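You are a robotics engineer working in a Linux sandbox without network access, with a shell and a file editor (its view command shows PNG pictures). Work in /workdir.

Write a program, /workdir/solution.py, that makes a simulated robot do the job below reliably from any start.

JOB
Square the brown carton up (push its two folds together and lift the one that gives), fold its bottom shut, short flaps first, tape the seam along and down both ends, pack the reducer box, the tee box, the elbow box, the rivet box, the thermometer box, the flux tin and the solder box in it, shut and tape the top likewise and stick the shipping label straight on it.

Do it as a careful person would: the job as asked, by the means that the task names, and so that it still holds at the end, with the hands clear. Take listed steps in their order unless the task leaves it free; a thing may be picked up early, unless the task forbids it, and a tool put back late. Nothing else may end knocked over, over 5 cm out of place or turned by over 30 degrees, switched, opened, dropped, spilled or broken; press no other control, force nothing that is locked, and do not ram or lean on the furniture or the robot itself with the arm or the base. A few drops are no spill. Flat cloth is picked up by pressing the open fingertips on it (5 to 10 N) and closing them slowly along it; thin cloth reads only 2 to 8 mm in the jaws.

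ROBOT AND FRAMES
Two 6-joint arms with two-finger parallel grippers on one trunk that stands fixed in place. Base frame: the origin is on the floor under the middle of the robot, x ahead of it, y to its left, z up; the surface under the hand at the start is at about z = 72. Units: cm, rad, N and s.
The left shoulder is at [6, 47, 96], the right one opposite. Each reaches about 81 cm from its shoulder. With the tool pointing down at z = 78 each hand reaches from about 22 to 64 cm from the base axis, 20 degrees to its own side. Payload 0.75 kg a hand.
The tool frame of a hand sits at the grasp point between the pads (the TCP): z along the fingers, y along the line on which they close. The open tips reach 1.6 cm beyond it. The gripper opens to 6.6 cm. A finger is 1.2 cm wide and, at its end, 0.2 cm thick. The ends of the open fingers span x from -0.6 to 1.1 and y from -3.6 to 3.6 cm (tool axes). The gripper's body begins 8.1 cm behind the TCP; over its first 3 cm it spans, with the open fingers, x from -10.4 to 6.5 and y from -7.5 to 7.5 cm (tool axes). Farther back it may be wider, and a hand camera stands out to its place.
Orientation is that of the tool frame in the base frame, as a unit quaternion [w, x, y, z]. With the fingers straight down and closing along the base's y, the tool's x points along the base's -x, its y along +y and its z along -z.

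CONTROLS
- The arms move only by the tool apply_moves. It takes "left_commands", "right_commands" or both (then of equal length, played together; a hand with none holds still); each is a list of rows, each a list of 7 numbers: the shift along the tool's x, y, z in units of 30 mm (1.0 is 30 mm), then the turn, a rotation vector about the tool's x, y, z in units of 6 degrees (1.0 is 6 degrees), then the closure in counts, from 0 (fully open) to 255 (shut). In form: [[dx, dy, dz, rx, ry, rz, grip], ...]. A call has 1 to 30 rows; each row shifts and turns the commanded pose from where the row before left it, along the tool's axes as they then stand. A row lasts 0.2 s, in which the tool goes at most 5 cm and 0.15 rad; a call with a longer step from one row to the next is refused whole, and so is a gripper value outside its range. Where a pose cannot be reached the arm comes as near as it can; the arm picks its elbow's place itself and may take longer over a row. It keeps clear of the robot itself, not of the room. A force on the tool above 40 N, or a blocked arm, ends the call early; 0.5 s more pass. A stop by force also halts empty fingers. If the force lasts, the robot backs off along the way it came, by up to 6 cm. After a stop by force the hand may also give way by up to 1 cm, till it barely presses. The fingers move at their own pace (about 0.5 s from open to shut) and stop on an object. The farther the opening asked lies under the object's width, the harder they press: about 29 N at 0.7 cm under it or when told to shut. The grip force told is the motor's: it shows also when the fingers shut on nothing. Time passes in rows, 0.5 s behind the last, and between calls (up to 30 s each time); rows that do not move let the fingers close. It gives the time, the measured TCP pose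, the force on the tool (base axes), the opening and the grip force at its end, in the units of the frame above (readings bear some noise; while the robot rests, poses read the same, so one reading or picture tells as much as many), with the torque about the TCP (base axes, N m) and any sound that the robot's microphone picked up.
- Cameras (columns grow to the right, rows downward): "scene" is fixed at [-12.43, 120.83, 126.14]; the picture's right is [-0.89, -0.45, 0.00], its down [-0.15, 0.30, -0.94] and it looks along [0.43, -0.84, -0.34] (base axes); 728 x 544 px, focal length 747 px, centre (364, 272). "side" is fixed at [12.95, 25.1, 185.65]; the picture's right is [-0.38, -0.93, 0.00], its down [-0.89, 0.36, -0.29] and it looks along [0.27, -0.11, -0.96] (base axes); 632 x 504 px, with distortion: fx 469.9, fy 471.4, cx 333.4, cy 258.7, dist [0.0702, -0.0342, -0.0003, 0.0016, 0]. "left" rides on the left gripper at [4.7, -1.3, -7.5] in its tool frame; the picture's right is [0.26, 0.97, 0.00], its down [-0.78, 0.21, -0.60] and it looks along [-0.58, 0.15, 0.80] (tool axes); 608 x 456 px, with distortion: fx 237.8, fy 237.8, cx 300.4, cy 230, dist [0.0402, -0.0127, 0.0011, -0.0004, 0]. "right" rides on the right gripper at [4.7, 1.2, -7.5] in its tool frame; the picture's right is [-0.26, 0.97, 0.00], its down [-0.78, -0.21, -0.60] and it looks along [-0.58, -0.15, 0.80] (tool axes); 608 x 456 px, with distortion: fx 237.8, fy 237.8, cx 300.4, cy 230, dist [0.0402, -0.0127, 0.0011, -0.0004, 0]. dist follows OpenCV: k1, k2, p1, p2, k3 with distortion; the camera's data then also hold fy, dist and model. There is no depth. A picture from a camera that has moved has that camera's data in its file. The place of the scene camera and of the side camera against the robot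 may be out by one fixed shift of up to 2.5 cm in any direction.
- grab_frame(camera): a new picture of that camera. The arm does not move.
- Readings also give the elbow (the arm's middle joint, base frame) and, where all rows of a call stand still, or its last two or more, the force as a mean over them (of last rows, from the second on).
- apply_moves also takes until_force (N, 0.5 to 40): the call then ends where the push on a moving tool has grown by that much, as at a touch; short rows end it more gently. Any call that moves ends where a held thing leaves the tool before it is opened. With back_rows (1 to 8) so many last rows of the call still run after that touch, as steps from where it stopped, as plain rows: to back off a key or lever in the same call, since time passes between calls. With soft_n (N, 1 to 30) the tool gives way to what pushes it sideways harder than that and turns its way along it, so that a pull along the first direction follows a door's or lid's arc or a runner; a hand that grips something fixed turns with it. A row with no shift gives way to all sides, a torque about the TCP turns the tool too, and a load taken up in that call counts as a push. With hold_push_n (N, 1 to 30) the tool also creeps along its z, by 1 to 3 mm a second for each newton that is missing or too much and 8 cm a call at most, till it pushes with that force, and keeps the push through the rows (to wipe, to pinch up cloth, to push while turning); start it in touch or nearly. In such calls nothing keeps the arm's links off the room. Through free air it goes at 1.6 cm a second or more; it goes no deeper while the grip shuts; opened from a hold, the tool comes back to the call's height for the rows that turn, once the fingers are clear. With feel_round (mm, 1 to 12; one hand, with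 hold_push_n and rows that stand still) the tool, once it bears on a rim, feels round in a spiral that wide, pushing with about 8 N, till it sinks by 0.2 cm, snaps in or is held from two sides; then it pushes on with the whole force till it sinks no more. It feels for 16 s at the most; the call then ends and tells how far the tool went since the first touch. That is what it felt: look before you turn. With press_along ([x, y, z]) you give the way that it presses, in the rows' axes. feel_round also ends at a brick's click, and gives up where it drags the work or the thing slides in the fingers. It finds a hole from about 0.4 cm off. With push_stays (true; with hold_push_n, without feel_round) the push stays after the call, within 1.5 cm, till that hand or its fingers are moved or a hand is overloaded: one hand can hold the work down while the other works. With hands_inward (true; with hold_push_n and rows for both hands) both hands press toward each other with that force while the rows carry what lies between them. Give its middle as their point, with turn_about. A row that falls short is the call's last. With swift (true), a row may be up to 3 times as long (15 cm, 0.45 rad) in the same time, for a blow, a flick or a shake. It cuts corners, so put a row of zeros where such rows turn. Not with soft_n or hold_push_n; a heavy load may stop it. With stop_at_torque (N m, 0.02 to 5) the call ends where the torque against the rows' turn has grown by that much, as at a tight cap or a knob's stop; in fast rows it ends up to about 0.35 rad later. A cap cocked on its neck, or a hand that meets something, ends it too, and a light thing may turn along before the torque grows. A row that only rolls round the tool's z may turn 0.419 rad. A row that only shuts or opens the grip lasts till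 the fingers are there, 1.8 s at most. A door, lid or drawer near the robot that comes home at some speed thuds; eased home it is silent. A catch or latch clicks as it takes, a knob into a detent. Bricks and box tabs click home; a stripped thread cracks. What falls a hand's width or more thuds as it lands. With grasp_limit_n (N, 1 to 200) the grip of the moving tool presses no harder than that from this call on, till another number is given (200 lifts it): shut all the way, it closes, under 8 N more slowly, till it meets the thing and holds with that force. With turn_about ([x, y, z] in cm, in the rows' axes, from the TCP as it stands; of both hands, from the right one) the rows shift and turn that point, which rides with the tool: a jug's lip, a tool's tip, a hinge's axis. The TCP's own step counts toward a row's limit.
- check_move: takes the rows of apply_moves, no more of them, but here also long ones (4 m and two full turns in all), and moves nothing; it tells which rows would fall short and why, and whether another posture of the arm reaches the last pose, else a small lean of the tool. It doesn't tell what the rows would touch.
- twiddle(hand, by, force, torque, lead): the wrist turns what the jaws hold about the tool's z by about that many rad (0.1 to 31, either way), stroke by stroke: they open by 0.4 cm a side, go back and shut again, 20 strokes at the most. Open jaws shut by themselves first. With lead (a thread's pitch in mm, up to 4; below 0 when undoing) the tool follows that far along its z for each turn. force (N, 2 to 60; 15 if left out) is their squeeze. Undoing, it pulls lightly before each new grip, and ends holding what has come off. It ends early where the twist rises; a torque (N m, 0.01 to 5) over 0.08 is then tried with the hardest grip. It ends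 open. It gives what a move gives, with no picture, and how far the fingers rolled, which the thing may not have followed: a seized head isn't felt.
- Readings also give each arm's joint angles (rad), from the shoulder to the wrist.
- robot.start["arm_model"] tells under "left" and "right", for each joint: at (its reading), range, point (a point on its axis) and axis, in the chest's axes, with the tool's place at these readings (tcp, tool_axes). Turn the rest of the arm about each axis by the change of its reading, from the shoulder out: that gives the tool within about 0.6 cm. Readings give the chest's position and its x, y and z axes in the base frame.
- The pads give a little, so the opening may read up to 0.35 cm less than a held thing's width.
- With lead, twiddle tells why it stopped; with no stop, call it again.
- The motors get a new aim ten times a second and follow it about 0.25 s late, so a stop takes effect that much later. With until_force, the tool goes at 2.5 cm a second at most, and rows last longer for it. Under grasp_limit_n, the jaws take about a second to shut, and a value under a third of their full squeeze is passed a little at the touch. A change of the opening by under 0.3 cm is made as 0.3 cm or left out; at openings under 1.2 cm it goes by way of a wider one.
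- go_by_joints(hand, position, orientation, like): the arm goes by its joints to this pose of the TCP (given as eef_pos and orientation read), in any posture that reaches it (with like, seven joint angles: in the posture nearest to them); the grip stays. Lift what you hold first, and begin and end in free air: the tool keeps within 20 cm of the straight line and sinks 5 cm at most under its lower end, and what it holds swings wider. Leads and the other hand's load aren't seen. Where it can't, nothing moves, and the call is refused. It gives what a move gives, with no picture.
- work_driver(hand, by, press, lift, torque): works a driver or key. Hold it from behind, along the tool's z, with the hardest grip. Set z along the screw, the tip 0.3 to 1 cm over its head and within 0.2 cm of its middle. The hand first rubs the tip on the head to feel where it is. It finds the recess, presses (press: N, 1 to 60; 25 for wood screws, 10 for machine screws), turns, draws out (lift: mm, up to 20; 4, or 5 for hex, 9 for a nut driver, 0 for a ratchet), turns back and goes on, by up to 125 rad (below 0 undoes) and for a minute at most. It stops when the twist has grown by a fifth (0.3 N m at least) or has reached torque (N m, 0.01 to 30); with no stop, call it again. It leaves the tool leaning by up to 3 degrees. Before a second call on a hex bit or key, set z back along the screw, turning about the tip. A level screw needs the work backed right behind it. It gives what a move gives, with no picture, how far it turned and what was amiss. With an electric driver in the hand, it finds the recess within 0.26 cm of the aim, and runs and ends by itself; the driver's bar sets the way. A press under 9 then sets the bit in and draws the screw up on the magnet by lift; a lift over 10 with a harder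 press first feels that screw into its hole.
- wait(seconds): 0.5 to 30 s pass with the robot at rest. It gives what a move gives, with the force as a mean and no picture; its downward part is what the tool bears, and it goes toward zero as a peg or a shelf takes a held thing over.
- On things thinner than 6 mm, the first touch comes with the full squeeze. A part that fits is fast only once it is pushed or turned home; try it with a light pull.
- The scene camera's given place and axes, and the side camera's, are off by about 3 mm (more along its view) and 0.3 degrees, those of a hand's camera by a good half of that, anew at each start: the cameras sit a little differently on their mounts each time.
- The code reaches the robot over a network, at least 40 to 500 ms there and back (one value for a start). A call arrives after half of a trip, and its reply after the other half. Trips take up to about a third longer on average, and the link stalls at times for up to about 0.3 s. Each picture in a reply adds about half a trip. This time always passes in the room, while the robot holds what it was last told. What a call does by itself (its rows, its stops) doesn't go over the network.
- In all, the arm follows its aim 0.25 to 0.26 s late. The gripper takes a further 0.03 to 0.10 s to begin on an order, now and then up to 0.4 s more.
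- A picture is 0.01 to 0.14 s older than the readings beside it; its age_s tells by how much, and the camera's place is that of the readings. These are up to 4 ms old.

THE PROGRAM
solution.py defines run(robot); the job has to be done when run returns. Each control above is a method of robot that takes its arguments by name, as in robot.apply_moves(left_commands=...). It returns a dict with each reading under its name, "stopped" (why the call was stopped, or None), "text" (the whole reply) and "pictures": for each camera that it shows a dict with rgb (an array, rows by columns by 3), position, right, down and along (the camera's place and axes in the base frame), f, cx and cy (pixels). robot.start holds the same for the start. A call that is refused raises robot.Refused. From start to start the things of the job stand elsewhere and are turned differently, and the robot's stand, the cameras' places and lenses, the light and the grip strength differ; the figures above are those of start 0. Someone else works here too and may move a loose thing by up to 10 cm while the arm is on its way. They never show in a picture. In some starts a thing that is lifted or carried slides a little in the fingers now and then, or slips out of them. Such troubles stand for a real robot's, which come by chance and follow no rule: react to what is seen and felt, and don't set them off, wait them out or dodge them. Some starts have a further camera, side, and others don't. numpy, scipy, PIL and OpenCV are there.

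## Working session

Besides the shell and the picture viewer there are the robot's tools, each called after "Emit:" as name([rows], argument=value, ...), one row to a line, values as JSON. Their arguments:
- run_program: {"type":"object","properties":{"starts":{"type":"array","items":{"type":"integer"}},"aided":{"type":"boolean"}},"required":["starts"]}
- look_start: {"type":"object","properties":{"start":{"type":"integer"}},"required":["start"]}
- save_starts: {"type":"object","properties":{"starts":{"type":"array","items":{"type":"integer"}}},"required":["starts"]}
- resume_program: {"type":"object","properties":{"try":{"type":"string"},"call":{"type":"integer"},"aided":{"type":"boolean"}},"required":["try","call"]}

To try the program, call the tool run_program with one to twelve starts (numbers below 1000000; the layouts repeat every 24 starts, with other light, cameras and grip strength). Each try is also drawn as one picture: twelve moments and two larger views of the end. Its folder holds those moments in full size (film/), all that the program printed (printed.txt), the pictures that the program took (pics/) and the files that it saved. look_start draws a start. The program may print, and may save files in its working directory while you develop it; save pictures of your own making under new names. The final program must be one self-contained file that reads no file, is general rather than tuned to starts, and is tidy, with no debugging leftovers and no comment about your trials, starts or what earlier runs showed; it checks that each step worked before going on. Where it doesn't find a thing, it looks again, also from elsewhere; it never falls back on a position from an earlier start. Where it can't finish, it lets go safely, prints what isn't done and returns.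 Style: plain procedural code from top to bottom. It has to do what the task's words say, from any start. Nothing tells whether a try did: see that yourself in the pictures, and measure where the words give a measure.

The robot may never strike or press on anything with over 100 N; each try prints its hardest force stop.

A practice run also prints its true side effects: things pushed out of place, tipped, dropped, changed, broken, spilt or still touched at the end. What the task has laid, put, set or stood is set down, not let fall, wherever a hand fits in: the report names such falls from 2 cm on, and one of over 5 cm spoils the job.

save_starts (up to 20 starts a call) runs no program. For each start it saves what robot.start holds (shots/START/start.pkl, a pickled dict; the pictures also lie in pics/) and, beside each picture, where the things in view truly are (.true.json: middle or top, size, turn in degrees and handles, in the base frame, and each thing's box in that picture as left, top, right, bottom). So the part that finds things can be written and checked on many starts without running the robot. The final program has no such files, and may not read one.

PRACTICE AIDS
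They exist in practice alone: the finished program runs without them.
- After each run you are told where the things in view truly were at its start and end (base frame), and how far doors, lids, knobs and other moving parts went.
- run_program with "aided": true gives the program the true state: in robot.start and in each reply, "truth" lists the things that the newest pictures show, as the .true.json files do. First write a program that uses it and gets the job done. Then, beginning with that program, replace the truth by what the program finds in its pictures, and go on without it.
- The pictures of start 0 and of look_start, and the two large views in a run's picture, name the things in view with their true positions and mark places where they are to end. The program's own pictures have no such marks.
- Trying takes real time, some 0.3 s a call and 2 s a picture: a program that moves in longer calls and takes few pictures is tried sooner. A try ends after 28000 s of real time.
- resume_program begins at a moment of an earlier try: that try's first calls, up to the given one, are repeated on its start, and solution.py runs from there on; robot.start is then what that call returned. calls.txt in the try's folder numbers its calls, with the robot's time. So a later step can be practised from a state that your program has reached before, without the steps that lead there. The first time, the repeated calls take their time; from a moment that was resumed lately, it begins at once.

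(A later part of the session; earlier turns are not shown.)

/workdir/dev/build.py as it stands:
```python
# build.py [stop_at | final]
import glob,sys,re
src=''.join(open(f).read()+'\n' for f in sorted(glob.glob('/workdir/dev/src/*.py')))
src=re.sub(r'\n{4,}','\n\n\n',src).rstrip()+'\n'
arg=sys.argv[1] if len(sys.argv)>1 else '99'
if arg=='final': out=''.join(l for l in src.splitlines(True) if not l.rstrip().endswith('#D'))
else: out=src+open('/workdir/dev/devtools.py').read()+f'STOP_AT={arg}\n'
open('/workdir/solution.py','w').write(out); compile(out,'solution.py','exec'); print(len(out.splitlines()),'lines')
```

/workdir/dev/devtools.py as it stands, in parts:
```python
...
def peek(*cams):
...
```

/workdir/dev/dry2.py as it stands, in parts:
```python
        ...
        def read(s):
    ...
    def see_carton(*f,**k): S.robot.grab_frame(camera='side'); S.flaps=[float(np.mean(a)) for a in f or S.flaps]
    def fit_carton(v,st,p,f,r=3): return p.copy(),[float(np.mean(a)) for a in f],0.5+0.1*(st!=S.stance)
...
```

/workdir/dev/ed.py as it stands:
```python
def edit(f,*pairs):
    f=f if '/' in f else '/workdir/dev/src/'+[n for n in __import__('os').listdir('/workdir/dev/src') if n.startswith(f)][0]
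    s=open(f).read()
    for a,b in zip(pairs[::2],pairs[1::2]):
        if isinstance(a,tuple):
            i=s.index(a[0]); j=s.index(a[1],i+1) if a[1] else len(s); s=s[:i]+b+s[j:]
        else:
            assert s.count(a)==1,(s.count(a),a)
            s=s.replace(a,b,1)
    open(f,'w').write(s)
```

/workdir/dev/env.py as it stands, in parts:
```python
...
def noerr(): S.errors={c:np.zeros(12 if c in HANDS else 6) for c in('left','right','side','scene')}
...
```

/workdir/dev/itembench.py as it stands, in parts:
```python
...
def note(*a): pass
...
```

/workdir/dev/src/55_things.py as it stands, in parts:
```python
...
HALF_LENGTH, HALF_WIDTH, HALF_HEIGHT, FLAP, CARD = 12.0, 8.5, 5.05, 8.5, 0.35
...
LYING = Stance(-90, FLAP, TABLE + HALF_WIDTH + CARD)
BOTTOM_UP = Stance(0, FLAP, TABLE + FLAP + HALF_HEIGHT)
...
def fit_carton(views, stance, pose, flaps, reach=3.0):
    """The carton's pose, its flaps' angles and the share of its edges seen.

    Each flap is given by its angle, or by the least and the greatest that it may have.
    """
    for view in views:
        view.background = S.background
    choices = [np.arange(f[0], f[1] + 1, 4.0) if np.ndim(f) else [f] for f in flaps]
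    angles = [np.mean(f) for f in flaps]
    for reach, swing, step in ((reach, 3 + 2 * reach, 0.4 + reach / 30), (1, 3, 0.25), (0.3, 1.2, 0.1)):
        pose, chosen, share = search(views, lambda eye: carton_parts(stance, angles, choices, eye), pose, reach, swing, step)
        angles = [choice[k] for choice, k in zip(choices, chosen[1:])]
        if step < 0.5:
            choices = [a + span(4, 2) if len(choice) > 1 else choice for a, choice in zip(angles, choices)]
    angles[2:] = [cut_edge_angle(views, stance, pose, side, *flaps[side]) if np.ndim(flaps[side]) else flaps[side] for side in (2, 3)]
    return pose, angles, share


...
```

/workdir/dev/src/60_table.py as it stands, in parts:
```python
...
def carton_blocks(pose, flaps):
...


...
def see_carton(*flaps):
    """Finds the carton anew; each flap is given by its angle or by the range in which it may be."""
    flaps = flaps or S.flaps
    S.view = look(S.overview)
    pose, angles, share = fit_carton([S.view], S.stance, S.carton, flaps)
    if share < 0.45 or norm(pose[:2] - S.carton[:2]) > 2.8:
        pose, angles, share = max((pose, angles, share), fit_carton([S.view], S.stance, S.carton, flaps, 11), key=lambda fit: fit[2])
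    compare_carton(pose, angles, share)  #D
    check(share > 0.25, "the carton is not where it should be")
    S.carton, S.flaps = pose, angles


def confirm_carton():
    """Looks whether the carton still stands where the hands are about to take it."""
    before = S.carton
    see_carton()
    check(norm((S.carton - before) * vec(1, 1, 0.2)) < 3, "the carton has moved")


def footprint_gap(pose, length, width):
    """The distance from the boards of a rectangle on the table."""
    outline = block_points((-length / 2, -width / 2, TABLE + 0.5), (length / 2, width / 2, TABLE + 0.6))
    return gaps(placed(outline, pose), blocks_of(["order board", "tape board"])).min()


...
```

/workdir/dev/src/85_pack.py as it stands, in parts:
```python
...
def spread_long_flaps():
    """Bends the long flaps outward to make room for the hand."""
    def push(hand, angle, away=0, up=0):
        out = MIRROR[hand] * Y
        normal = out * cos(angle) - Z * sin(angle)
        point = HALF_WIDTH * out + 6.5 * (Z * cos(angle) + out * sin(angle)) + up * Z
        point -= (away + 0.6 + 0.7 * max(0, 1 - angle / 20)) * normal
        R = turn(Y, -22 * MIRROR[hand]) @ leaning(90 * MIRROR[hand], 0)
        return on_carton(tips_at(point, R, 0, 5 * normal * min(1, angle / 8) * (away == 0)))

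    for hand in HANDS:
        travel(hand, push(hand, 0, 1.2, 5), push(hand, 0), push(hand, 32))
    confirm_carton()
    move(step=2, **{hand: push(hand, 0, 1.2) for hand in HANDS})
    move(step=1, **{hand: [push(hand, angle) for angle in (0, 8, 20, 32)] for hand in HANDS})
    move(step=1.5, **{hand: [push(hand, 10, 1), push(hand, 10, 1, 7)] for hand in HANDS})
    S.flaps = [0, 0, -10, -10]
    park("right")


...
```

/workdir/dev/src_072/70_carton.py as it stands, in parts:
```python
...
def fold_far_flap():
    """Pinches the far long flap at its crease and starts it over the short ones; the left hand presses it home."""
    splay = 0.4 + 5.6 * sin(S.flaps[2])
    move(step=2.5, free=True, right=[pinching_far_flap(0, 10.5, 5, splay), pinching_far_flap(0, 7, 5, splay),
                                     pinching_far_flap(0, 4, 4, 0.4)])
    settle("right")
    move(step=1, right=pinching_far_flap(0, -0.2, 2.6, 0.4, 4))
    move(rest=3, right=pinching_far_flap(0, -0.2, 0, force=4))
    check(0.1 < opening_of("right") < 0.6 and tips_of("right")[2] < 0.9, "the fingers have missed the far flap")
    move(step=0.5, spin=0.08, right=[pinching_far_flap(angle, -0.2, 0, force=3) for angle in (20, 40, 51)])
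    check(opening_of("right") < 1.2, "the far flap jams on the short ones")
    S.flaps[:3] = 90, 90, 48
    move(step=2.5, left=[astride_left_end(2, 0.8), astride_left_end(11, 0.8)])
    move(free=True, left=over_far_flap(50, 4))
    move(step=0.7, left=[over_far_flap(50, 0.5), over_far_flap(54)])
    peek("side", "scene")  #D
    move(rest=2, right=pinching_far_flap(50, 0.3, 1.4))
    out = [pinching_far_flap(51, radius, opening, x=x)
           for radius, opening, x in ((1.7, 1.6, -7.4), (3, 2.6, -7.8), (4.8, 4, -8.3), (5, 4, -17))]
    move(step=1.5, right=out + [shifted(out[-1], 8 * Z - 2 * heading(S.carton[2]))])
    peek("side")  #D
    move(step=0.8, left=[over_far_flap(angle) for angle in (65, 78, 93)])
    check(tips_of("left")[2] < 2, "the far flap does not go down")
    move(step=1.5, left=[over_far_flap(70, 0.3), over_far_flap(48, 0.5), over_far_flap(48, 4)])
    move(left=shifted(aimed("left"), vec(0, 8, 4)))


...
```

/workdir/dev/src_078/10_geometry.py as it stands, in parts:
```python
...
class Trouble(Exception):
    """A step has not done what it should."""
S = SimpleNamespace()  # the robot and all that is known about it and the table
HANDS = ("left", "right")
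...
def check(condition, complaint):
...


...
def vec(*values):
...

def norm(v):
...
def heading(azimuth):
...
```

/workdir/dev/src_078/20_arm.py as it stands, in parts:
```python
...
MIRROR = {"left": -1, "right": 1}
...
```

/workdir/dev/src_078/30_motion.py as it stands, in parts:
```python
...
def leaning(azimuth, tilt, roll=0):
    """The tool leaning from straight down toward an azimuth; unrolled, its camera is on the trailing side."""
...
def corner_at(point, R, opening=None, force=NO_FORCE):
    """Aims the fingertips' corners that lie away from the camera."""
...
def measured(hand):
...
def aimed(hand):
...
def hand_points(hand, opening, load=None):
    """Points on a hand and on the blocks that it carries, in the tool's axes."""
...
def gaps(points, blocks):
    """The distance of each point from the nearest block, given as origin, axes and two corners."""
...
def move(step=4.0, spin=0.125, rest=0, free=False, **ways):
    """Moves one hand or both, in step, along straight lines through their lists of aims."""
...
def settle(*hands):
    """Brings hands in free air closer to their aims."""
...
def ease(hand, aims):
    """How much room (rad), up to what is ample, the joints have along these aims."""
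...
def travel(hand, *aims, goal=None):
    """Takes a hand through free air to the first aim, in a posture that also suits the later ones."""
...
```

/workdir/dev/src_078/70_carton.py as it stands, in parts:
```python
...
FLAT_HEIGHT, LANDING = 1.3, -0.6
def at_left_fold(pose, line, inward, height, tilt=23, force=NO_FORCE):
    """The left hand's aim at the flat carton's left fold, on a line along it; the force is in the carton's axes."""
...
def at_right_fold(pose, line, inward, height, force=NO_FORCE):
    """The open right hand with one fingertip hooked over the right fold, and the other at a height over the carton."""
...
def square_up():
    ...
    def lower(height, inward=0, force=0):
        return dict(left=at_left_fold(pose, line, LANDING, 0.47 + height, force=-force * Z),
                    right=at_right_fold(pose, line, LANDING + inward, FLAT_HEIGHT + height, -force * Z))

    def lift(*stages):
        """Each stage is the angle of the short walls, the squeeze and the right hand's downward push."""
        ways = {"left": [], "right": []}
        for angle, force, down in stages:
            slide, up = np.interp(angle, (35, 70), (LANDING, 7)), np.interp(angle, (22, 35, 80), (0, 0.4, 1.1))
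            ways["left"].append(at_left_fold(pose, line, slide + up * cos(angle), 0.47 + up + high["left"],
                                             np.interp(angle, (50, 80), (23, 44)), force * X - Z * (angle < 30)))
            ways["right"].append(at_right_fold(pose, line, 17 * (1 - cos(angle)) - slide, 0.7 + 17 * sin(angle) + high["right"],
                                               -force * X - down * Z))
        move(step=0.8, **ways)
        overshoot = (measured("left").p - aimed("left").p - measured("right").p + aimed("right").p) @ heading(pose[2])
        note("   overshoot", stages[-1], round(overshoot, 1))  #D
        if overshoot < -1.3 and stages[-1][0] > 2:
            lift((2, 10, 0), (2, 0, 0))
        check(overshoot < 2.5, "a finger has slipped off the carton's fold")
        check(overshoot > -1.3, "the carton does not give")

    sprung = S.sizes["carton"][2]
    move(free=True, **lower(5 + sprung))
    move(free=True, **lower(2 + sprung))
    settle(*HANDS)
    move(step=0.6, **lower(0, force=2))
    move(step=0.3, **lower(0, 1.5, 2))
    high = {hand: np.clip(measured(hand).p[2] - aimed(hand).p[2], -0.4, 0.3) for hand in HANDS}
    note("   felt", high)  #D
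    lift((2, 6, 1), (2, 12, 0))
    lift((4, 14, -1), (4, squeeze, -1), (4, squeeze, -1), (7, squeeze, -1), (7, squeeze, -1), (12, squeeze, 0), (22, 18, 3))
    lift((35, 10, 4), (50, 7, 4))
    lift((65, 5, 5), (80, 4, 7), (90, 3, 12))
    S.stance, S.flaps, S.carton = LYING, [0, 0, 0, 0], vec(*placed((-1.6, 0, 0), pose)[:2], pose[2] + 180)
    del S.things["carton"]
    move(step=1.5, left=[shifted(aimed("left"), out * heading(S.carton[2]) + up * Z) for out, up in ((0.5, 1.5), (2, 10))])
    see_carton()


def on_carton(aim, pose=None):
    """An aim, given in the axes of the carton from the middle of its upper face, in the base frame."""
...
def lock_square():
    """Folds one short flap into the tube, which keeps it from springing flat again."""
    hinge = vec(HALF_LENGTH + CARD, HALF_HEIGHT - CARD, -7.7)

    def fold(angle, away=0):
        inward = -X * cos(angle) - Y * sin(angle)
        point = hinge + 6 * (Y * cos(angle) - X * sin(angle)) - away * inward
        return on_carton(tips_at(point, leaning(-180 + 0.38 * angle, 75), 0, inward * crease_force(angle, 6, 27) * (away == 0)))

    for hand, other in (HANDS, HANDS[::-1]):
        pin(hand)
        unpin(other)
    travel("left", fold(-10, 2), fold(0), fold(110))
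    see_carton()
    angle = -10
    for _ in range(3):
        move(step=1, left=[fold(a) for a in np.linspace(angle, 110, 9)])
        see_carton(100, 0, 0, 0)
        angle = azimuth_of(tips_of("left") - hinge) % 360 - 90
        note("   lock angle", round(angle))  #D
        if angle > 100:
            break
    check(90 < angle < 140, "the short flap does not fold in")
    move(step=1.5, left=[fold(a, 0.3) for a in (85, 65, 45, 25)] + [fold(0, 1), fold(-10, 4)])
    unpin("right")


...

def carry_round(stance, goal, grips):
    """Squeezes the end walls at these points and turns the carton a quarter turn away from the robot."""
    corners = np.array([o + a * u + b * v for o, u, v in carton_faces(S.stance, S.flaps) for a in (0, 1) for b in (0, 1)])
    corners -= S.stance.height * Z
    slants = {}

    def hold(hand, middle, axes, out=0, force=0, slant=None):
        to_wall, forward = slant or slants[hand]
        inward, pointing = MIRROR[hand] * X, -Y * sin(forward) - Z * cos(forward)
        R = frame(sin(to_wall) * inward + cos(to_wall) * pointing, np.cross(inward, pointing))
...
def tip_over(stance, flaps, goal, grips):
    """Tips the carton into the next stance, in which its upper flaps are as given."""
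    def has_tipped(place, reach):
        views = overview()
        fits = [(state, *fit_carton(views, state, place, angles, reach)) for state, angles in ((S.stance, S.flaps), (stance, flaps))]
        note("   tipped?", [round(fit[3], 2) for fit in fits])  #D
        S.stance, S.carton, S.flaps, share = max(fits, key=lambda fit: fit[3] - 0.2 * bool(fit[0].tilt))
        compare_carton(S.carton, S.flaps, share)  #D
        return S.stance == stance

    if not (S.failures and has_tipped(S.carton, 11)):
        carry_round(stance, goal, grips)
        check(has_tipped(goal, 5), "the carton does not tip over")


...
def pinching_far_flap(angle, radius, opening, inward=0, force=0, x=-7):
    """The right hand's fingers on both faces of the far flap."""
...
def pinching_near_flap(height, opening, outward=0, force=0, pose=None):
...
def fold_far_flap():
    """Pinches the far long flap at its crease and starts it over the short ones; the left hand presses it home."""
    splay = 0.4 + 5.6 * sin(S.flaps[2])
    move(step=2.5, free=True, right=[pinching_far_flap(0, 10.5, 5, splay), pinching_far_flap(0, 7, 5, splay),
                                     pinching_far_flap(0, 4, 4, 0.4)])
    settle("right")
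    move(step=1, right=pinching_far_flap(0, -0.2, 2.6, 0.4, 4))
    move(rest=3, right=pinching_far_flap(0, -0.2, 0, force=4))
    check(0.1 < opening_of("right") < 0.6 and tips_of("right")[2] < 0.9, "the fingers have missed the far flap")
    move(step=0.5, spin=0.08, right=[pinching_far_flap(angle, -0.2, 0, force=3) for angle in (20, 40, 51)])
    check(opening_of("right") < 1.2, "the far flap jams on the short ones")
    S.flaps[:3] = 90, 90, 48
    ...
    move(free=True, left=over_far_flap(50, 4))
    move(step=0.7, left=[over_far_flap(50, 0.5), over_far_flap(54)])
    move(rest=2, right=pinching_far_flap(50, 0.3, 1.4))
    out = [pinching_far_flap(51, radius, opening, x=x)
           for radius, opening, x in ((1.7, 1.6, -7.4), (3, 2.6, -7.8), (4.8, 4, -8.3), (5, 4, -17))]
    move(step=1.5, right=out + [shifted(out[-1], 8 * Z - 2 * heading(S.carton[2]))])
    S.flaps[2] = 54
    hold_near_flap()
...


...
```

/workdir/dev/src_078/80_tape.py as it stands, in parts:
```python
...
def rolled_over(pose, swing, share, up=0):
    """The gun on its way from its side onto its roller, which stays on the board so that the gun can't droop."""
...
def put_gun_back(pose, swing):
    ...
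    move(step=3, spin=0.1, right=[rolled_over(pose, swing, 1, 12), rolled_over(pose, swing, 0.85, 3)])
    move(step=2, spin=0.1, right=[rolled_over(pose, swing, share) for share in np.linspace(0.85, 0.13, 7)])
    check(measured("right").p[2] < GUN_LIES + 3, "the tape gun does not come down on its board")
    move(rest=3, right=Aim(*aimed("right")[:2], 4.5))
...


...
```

```bash
cd /workdir/dev && cat > /tmp/e.py <<'E'
exec(open('ed.py').read())
edit('70', ('        overshoot = (measured("left").p','    S.stance, S.flaps, S.carton = LYING'), '''        overshoot = (measured("left").p - aimed("left").p - measured("right").p + aimed("right").p) @ heading(pose[2])
        note("   overshoot", stages[-1], round(overshoot, 1))  #D
        check(overshoot < 2.5, "a finger has slipped off the carton's fold")
        return overshoot

    sprung, high = S.sizes["carton"][2], dict.fromkeys(HANDS, 0)
    move(free=True, **lower(5 + sprung))
    move(free=True, **lower(2 + sprung))
    settle(*HANDS)
    move(step=0.6, rest=1, **lower(0, force=5))
    high = {hand: np.clip(measured(hand).p[2] - aimed(hand).p[2] + 0.05, -0.4, 0.3) for hand in HANDS}
    note("   felt", high)  #D
    move(**lower(0, force=2))
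    move(step=0.3, **lower(0, 1.5, 2))
    lift((2, 6, 1), (2, 12, 0))
    lift((4, 14, -1), (4, squeeze, -1), (4, squeeze, -1), (7, squeeze, -1), (7, squeeze, -1), (12, squeeze, 0), (22, 18, 3))
    if lift((35, 10, 4), (50, 7, 4)) < -2.6:
        lift((35, 8, 0), (18, 8, 0), (2, 8, 0), (2, 0, 0))
        raise Trouble("the carton does not give")
    lift((65, 5, 5), (80, 4, 7), (90, 3, 12))
''','''        return dict(left=at_left_fold(pose, line, LANDING, 0.47 + height, force=-force * Z),
                    right=at_right_fold(pose, line, LANDING + inward, FLAT_HEIGHT + height, -force * Z))''',
'''        return dict(left=at_left_fold(pose, line, LANDING, 0.47 + height + high["left"], force=-force * Z),
                    right=at_right_fold(pose, line, LANDING + inward, FLAT_HEIGHT + height + high["right"], -force * Z))''',
'''        if angle > 100:
            break
    check(90 < angle < 140''','''        if angle > 96:
            break
    check(88 < angle < 140''',
'has_tipped(S.carton, 11)','has_tipped((S.carton + goal) / 2, 15)',
'''    if not (S.failures and has_tipped(''','''    if not (S.failures and has_tipped(''',
'''        carry_round(stance, goal, grips)
''','''        if not S.stance.tilt:
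            push_round(vec(*S.carton[:2], goal[2]))
        carry_round(stance, goal, grips)
''',
'''def carry_round(''','''def push_round(goal):
    """Turns the standing carton clockwise on the table, with a fingertip on each end wall."""
    def push(hand, pose, away=0, up=0):
        point = -MIRROR[hand] * vec(HALF_LENGTH + CARD + away - 0.1, -6, 0) + (up - 2.5) * Z
        return on_carton(corner_at(point, leaning(90 - 90 * MIRROR[hand], 35), 0), pose)

    if S.carton[2] - goal[2] < 15:
        return
    for hand in HANDS:
        travel(hand, push(hand, S.carton, 2.5, 6), push(hand, S.carton), push(hand, goal))
    confirm_carton()
    move(step=2.5, free=True, **{hand: push(hand, S.carton, 2) for hand in HANDS})
    move(step=1.2, spin=0.09, **{hand: [push(hand, pose) for pose in np.linspace(S.carton, goal, 6)] for hand in HANDS})
    move(step=2.5, **{hand: [push(hand, goal, 1.5), push(hand, goal, 2.5, 6)] for hand in HANDS})
    S.carton = goal
    see_carton()


def carry_round(''',
'''    confirm_carton()
    move(free=True, right=[pinching_near_flap(10''','''    confirm_carton(7)
    move(free=True, right=[pinching_near_flap(10''',
'''    move(rest=2, right=pinching_far_flap(50, 0.3, 1.4))
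''','''    peek("side")  #D
    move(rest=2, right=pinching_far_flap(50, 0.3, 1.4))
    peek("side", "scene")  #D
''','''    move(step=1.5, right=out + [''','''    move(step=1.5, right=out[:2]); peek("side", "scene"); move(step=1.5, right=out[2]); peek("side", "scene"); out = out[3:]  #D
    move(step=1.5, right=out + [''')
edit('60',('def confirm_carton():','def footprint_gap'),'''def confirm_carton(allowed=3):
    """Looks whether the carton still stands where the hands are about to take it."""
    before = S.carton
    see_carton()
    check(norm((S.carton - before) * vec(1, 1, 0.2)) < allowed, "the carton has moved")


''','''    if share < 0.45 or norm(pose[:2] - S.carton[:2]) > 2.8:
        pose, angles, share = max((pose, angles, share), fit_carton([S.view], S.stance, S.carton, flaps, 11), key=lambda fit: fit[2])
''','''    if share < 0.55 or norm((pose - S.carton) * vec(1, 1, 0.3)) > 2.6:
        wide = fit_carton([S.view], S.stance, S.carton, flaps, 11)
        pose, angles, share = wide if wide[2] > share + 0.03 else (pose, angles, share)
''')
edit('55','((reach, 3 + 2 * reach, 0.4 + reach / 30)','((reach, 3 * reach, 0.4 + reach / 30)')
edit('80','''    move(step=2, spin=0.1, right=[rolled_over(pose, swing, share) for share in np.linspace(0.85, 0.13, 7)])
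''','''    S.seat[1] = 0  # the handle twists back once the roller rests on the board
    move(step=2, spin=0.1, right=[rolled_over(pose, swing, share) for share in np.linspace(0.85, 0.13, 7)])
''')
E
python3 /tmp/e.py; python3 build.py; cat dry2.py drystubs.py | head -70; time OMP_NUM_THREADS=1 K="TROUBLE LIMIT CLEAR SINGULAR MARGIN ROUTE BODY STRETCH slant" python3 dry2.py 11 7 | cut -c1-200
```

```text
2415 lines
# dry2.py layouts... : runs solution.py (dev build) on a perfect kinematic robot; prints warnings
import sys,os,pickle,numpy as np,time,collections
D=f'/tmp/dry{os.getpid()}'; os.makedirs(D,exist_ok=True); os.chdir(D)
L=pickle.load(open('/workdir/dev/layouts.pkl','rb')); GUNS=pickle.load(open('/workdir/dev/guns.pkl','rb'))
def one(n):
    open('log.txt','w').close(); G={}; exec(compile(open(os.environ.get('SOL','/workdir/solution.py')).read(),'solution.py','exec'),G); g=type('g',(),{})(); vars(g).update(G); S=g.S; g.DEV.dry=True
    r0=pickle.load(open(f'/workdir/shots/{n}/start.pkl','rb')); T=L[n]
    class Fake:
        class Refused(Exception): pass
        def __init__(s): s.q={h:g.joints_in(r0,h) for h in g.HANDS}; s.g={h:0 for h in g.HANDS}; s.t=0; s.start=s.read()
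        def read(s):
            r=dict(clock=s.t,stopped=None,text='heard: rip snap\n'*(s.t>0)*0,pictures={c:{} for c in('side','scene','left','right')})
            for h in s.q:
                r[h+'_joint angles']=np.insert(S.arm[h].q if s.t else s.q[h],2,0); r[h+'_opening']=max(6.6*(1-s.g[h]/255),getattr(S,'dry_width',0.3)); r[h+'_grasp_force']=0; r[h+'_eef_pos']=np.zeros(3); r[h+'_wrist_force']=[0,0,0]
            return r
        def apply_moves(s,**k):
            for h in s.q:
                if k.get(h+'_commands'): s.g[h]=k[h+'_commands'][-1][6]; m=len(k[h+'_commands'])
            s.t+=0.2*m+0.7; return s.read()
        def go_by_joints(s,hand,position,orientation,like):
            S.arm[hand].q=np.delete(like,2); s.t+=4; g.note('   HOP',g.callers(),hand); return s.read()
        def grab_frame(s,camera): s.t+=2; return {}
    def survey():
        P=lambda k,d=0:g.vec(*T[k]['centre'][:2],T[k]['yaw']+d)
        S.things={k:P(k) for k in g.ITEMS}; c=P('brown carton'); S.things['carton']=g.vec(*g.placed((8.5,0,0),c)[:2],c[2])
        a,b=S.things['reducer box'],S.things['solder box']; yaw=g.azimuth_of(a-b)-90; S.things['order board']=g.vec(*g.placed((5.2,0,0),g.vec(*((a+b)/2)[:2],yaw))[:2],yaw)
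        gun=g.vec(*GUNS[n][0][:2],GUNS[n][1]); S.things['tape gun']=gun; S.things['label feeder']=g.vec(*g.placed((7.2,-15.8,0),gun)[:2],gun[2]); S.things['tape board']=g.vec(*g.placed((0.23,-8.8,0),gun)[:2],gun[2]-90)
        for h in g.HANDS: g.travel(h,g.lookout(h,*g.LOOKOUTS[-1]))
    G['STEPS'][0]=(G['STEPS'][0][0],survey)
    drag=G['drag_flat_carton']
    def d(goal): drag(goal); S.things['carton']=goal.copy()
    def see_carton(*f,**k): S.robot.grab_frame(camera='side'); S.flaps=[float(np.mean(a)) for a in f or S.flaps]
    def fit_carton(v,st,p,f,r=3): return p.copy(),[float(np.mean(a)) for a in f],0.5+0.1*(st!=S.stance)
    G.update(fit_carton=fit_carton,drag_flat_carton=d,see_flat_things=lambda:None,see_carton=see_carton,report=lambda r:None,peek=lambda *c:None)
    if os.path.exists('/workdir/dev/drystubs.py'): exec(open('/workdir/dev/drystubs.py').read(),dict(G=G,g=g,S=S,T=T,np=np))
    g.DEV.T=collections.defaultdict(lambda:collections.defaultdict(float))
    f=Fake(); t0=time.time(); G['run'](f); out=[]
    for l in open('log.txt'):
        if any(k in l for k in os.environ.get('K','CLEAR LIMIT MARGIN ROUTE SINGULAR STRETCH TROUBLE HOP BODY').split()): out.append(l.strip()[:150])
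    print(f'== {n} time {f.t:.0f} cpu {time.time()-t0:.0f}',*out,sep='\n  ',flush=True)
for n in map(int,sys.argv[1:]): one(n)
import os
_FAIL=set(os.environ.get('FAIL','').split('|'))-{''}; _done=set()
def _check(c,m):
    if not c and 'way' in m: g.note('   TROUBLE',m)
    for k in _FAIL:
        if k in str(m) and (k,str(m)) not in _done: _done.add((k,str(m))); raise G['Trouble'](m)
class _V: warmth=None
_P={}
def _find_item(name,size,views,place,reach): return _P.setdefault(name,place.copy()).copy(),(1.2 if tuple(size)==tuple(g.ITEMS[name][1:]) else 0.5)
def _see_tube():
    S.robot.grab_frame(camera='side')
    if S.stance: S.flaps=[55,0,0,0]
    return bool(S.stance)
_lab=[0]
def _loc():
    _lab[0]+=1
    return (g.LABEL_PLACE,0.0)
G.update(look=lambda c:(S.robot.grab_frame(camera=c),_V)[1],find_gun=lambda v,p,r:S.things.get('tape gun',p).copy(),find_label=lambda v,p,r,h:p.copy(),find_item=_find_item,see_grip=lambda:None,see_roller_on_seam=lambda:0,
    across_seam=lambda v,i,p,r:np.zeros((len(p),131)),check=_check,see_tube=_see_tube,label_on_carton=_loc)
S.view=_V
_ob=G['opening_of']; G['opening_of']=lambda h:max(_ob(h),4.0) if (g.callers().startswith('pack') or S.arm[h].put_back) else _ob(h)
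_sv=G['STEPS'][0][1]
def _survey():
    _sv(); _P.update({k:S.things[k].copy() for k in g.ITEMS})
G['STEPS'][0]=(G['STEPS'][0][0],_survey)
def _see_carton(*f):
    S.robot.grab_frame(camera='side'); f=f or S.flaps; new=[]
    for a,old in zip(f,S.flaps):
        new.append(float(a) if not np.ndim(a) else (float(np.clip(old,*a)) if S.failures else max(50.0,a[0]+1) if a[1]>55 else float(np.mean(a))))
The label lies 0 degrees off the carton's edges.
The carton is packed, taped and labelled.
== 11 time 871 cpu 10
  slant left (54, 45) 0.45
  slant right (54, 45) 0.45
  MARGIN right 0.02 [0.5 1.1 0.2 0.6 2.1 -1.9] [0.5 0.2 0.2 0.6 0.6 -1.9] [0.7 1.2 2 0.8 2.1 -1.4]
  STRETCH push_round:1458 right 0.23
  LIMIT push_round:1460 right joint 2 0.02
  STRETCH push_round:1460 right 0.23
  LIMIT push_round:1461 right joint 2 0.02
  STRETCH push_round:1461 right 0.23
  slant left (54, 45) 0.45
  slant right (54, 45) 0.45
  slant left (54, 55) 0.42
  slant right (54, 45) 0.45
  CLEAR hover_over:2086 left fixed -0.8
  CLEAR pack:2118 left fixed -4.5
  CLEAR pack:2119 left fixed -4.9
  CLEAR pack:2120 left fixed -2.2
  CLEAR pack:2124 left fixed -1.8
  MARGIN left 0.04 [0.6 1 0.8 -0.4 1.3 -1.2] [0.6 0.5 0.2 -0.6 1.2 -1.4] [1 1.1 1.4 -0.2 1.7 -0.2]
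  STRETCH hover_over:2086 left 0.23
  CLEAR hover_over:2086 left fixed -1.1
  CLEAR pack:2118 left fixed -2.2
  CLEAR pack:2119 left fixed -2.7
  CLEAR pack:2120 left fixed -1.1
  STRETCH pack:2124 left 0.23
  CLEAR pack:2124 left fixed 0.3
  CLEAR pack:2119 left order board 0.0
The label lies 0 degrees off the carton's edges.
The carton is packed, taped and labelled.
== 7 time 859 cpu 10
  slant left (54, 45) 0.45
  slant right (54, 45) 0.45
  MARGIN right 0.02 [0.5 1.1 0.2 0.6 2.1 -1.9] [0.5 0.2 0.2 0.6 0.6 -1.9] [0.7 1.2 2 0.8 2.1 -1.4]
  STRETCH push_round:1458 right 0.23
  LIMIT push_round:1460 right joint 2 0.02
  STRETCH push_round:1460 right 0.23
  LIMIT push_round:1461 right joint 2 0.02
  STRETCH push_round:1461 right 0.23
  slant left (54, 45) 0.45
  slant right (54, 45) 0.45
  slant left (54, 45) 0.45
  slant right (50, 45) 0.41
  CLEAR pack:2119 left order board 0.1
  BODY take_label:2175 right [21.8 -32.2 85.7] 5.5
real	0m20.441s
user	0m18.713s
sys	0m0.466s
```

```bash
cd /workdir/dev && cat > /tmp/a.py <<'E'
exec(open('/workdir/dev/env.py').read())
noerr(); S.arm={h:SimpleNamespace(opening=0,load=[]) for h in HANDS}; S.stance=BOTTOM_UP; S.flaps=[90]*4
for hand in HANDS:
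  for az,tilt,roll in itertools.product((0,25,45),(35,45,55),(0,45,-45)):
    out=[]
    for c in (vec(39,2,150),vec(41,6,155),vec(38,-3,145)):
        S.carton=c; goal=vec(*c[:2],90)
        def push(pose, away=0, up=0):
            point = -MIRROR[hand] * vec(HALF_LENGTH + CARD + away - 0.1, -6, 0) + (up - 2.5) * Z
            R=leaning(90 - 90 * MIRROR[hand]-MIRROR[hand]*az, tilt,roll)
            return on_carton(corner_at(point, R, 0), pose)
        aims=[push(c,2.5,6),push(c),push(goal),push(goal,2.5,6)]
        out.append(ease(hand,aims))
    pts=hand_points(hand,0); a=push(c); g=gaps(a.p+pts@a.R.T,carton_blocks(c,S.flaps)); tip=pts[:,2]>1.5
    if min(out)>0.15: print(hand,az,tilt,roll,np.round(out,2),'tip gap %.2f other %.2f'%(g[tip].min(),g[~tip].min()))
E
python3 /tmp/a.py | awk '{print}' | grep -E "right|left 0 "
```

```text
left 0 35 0 [0.27 0.25 0.29] tip gap -0.10 other -0.02
left 0 35 45 [0.27 0.25 0.29] tip gap -0.18 other -0.12
left 0 35 -45 [0.28 0.26 0.29] tip gap -0.18 other -0.12
left 0 55 0 [0.38 0.4  0.34] tip gap -0.10 other 0.31
left 0 55 45 [0.38 0.4  0.33] tip gap -0.18 other 0.13
left 0 55 -45 [0.37 0.4  0.33] tip gap -0.18 other 0.13
right 45 35 0 [0.29 0.23 0.23] tip gap -0.16 other -0.10
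right 45 35 45 [0.29 0.27 0.24] tip gap -0.17 other -0.04
right 45 55 0 [0.21 0.2  0.17] tip gap -0.16 other -0.14
right 45 55 45 [0.21 0.21 0.17] tip gap -0.14 other -0.12
right 45 55 -45 [0.19 0.19 0.16] tip gap -0.14 other -0.13
```

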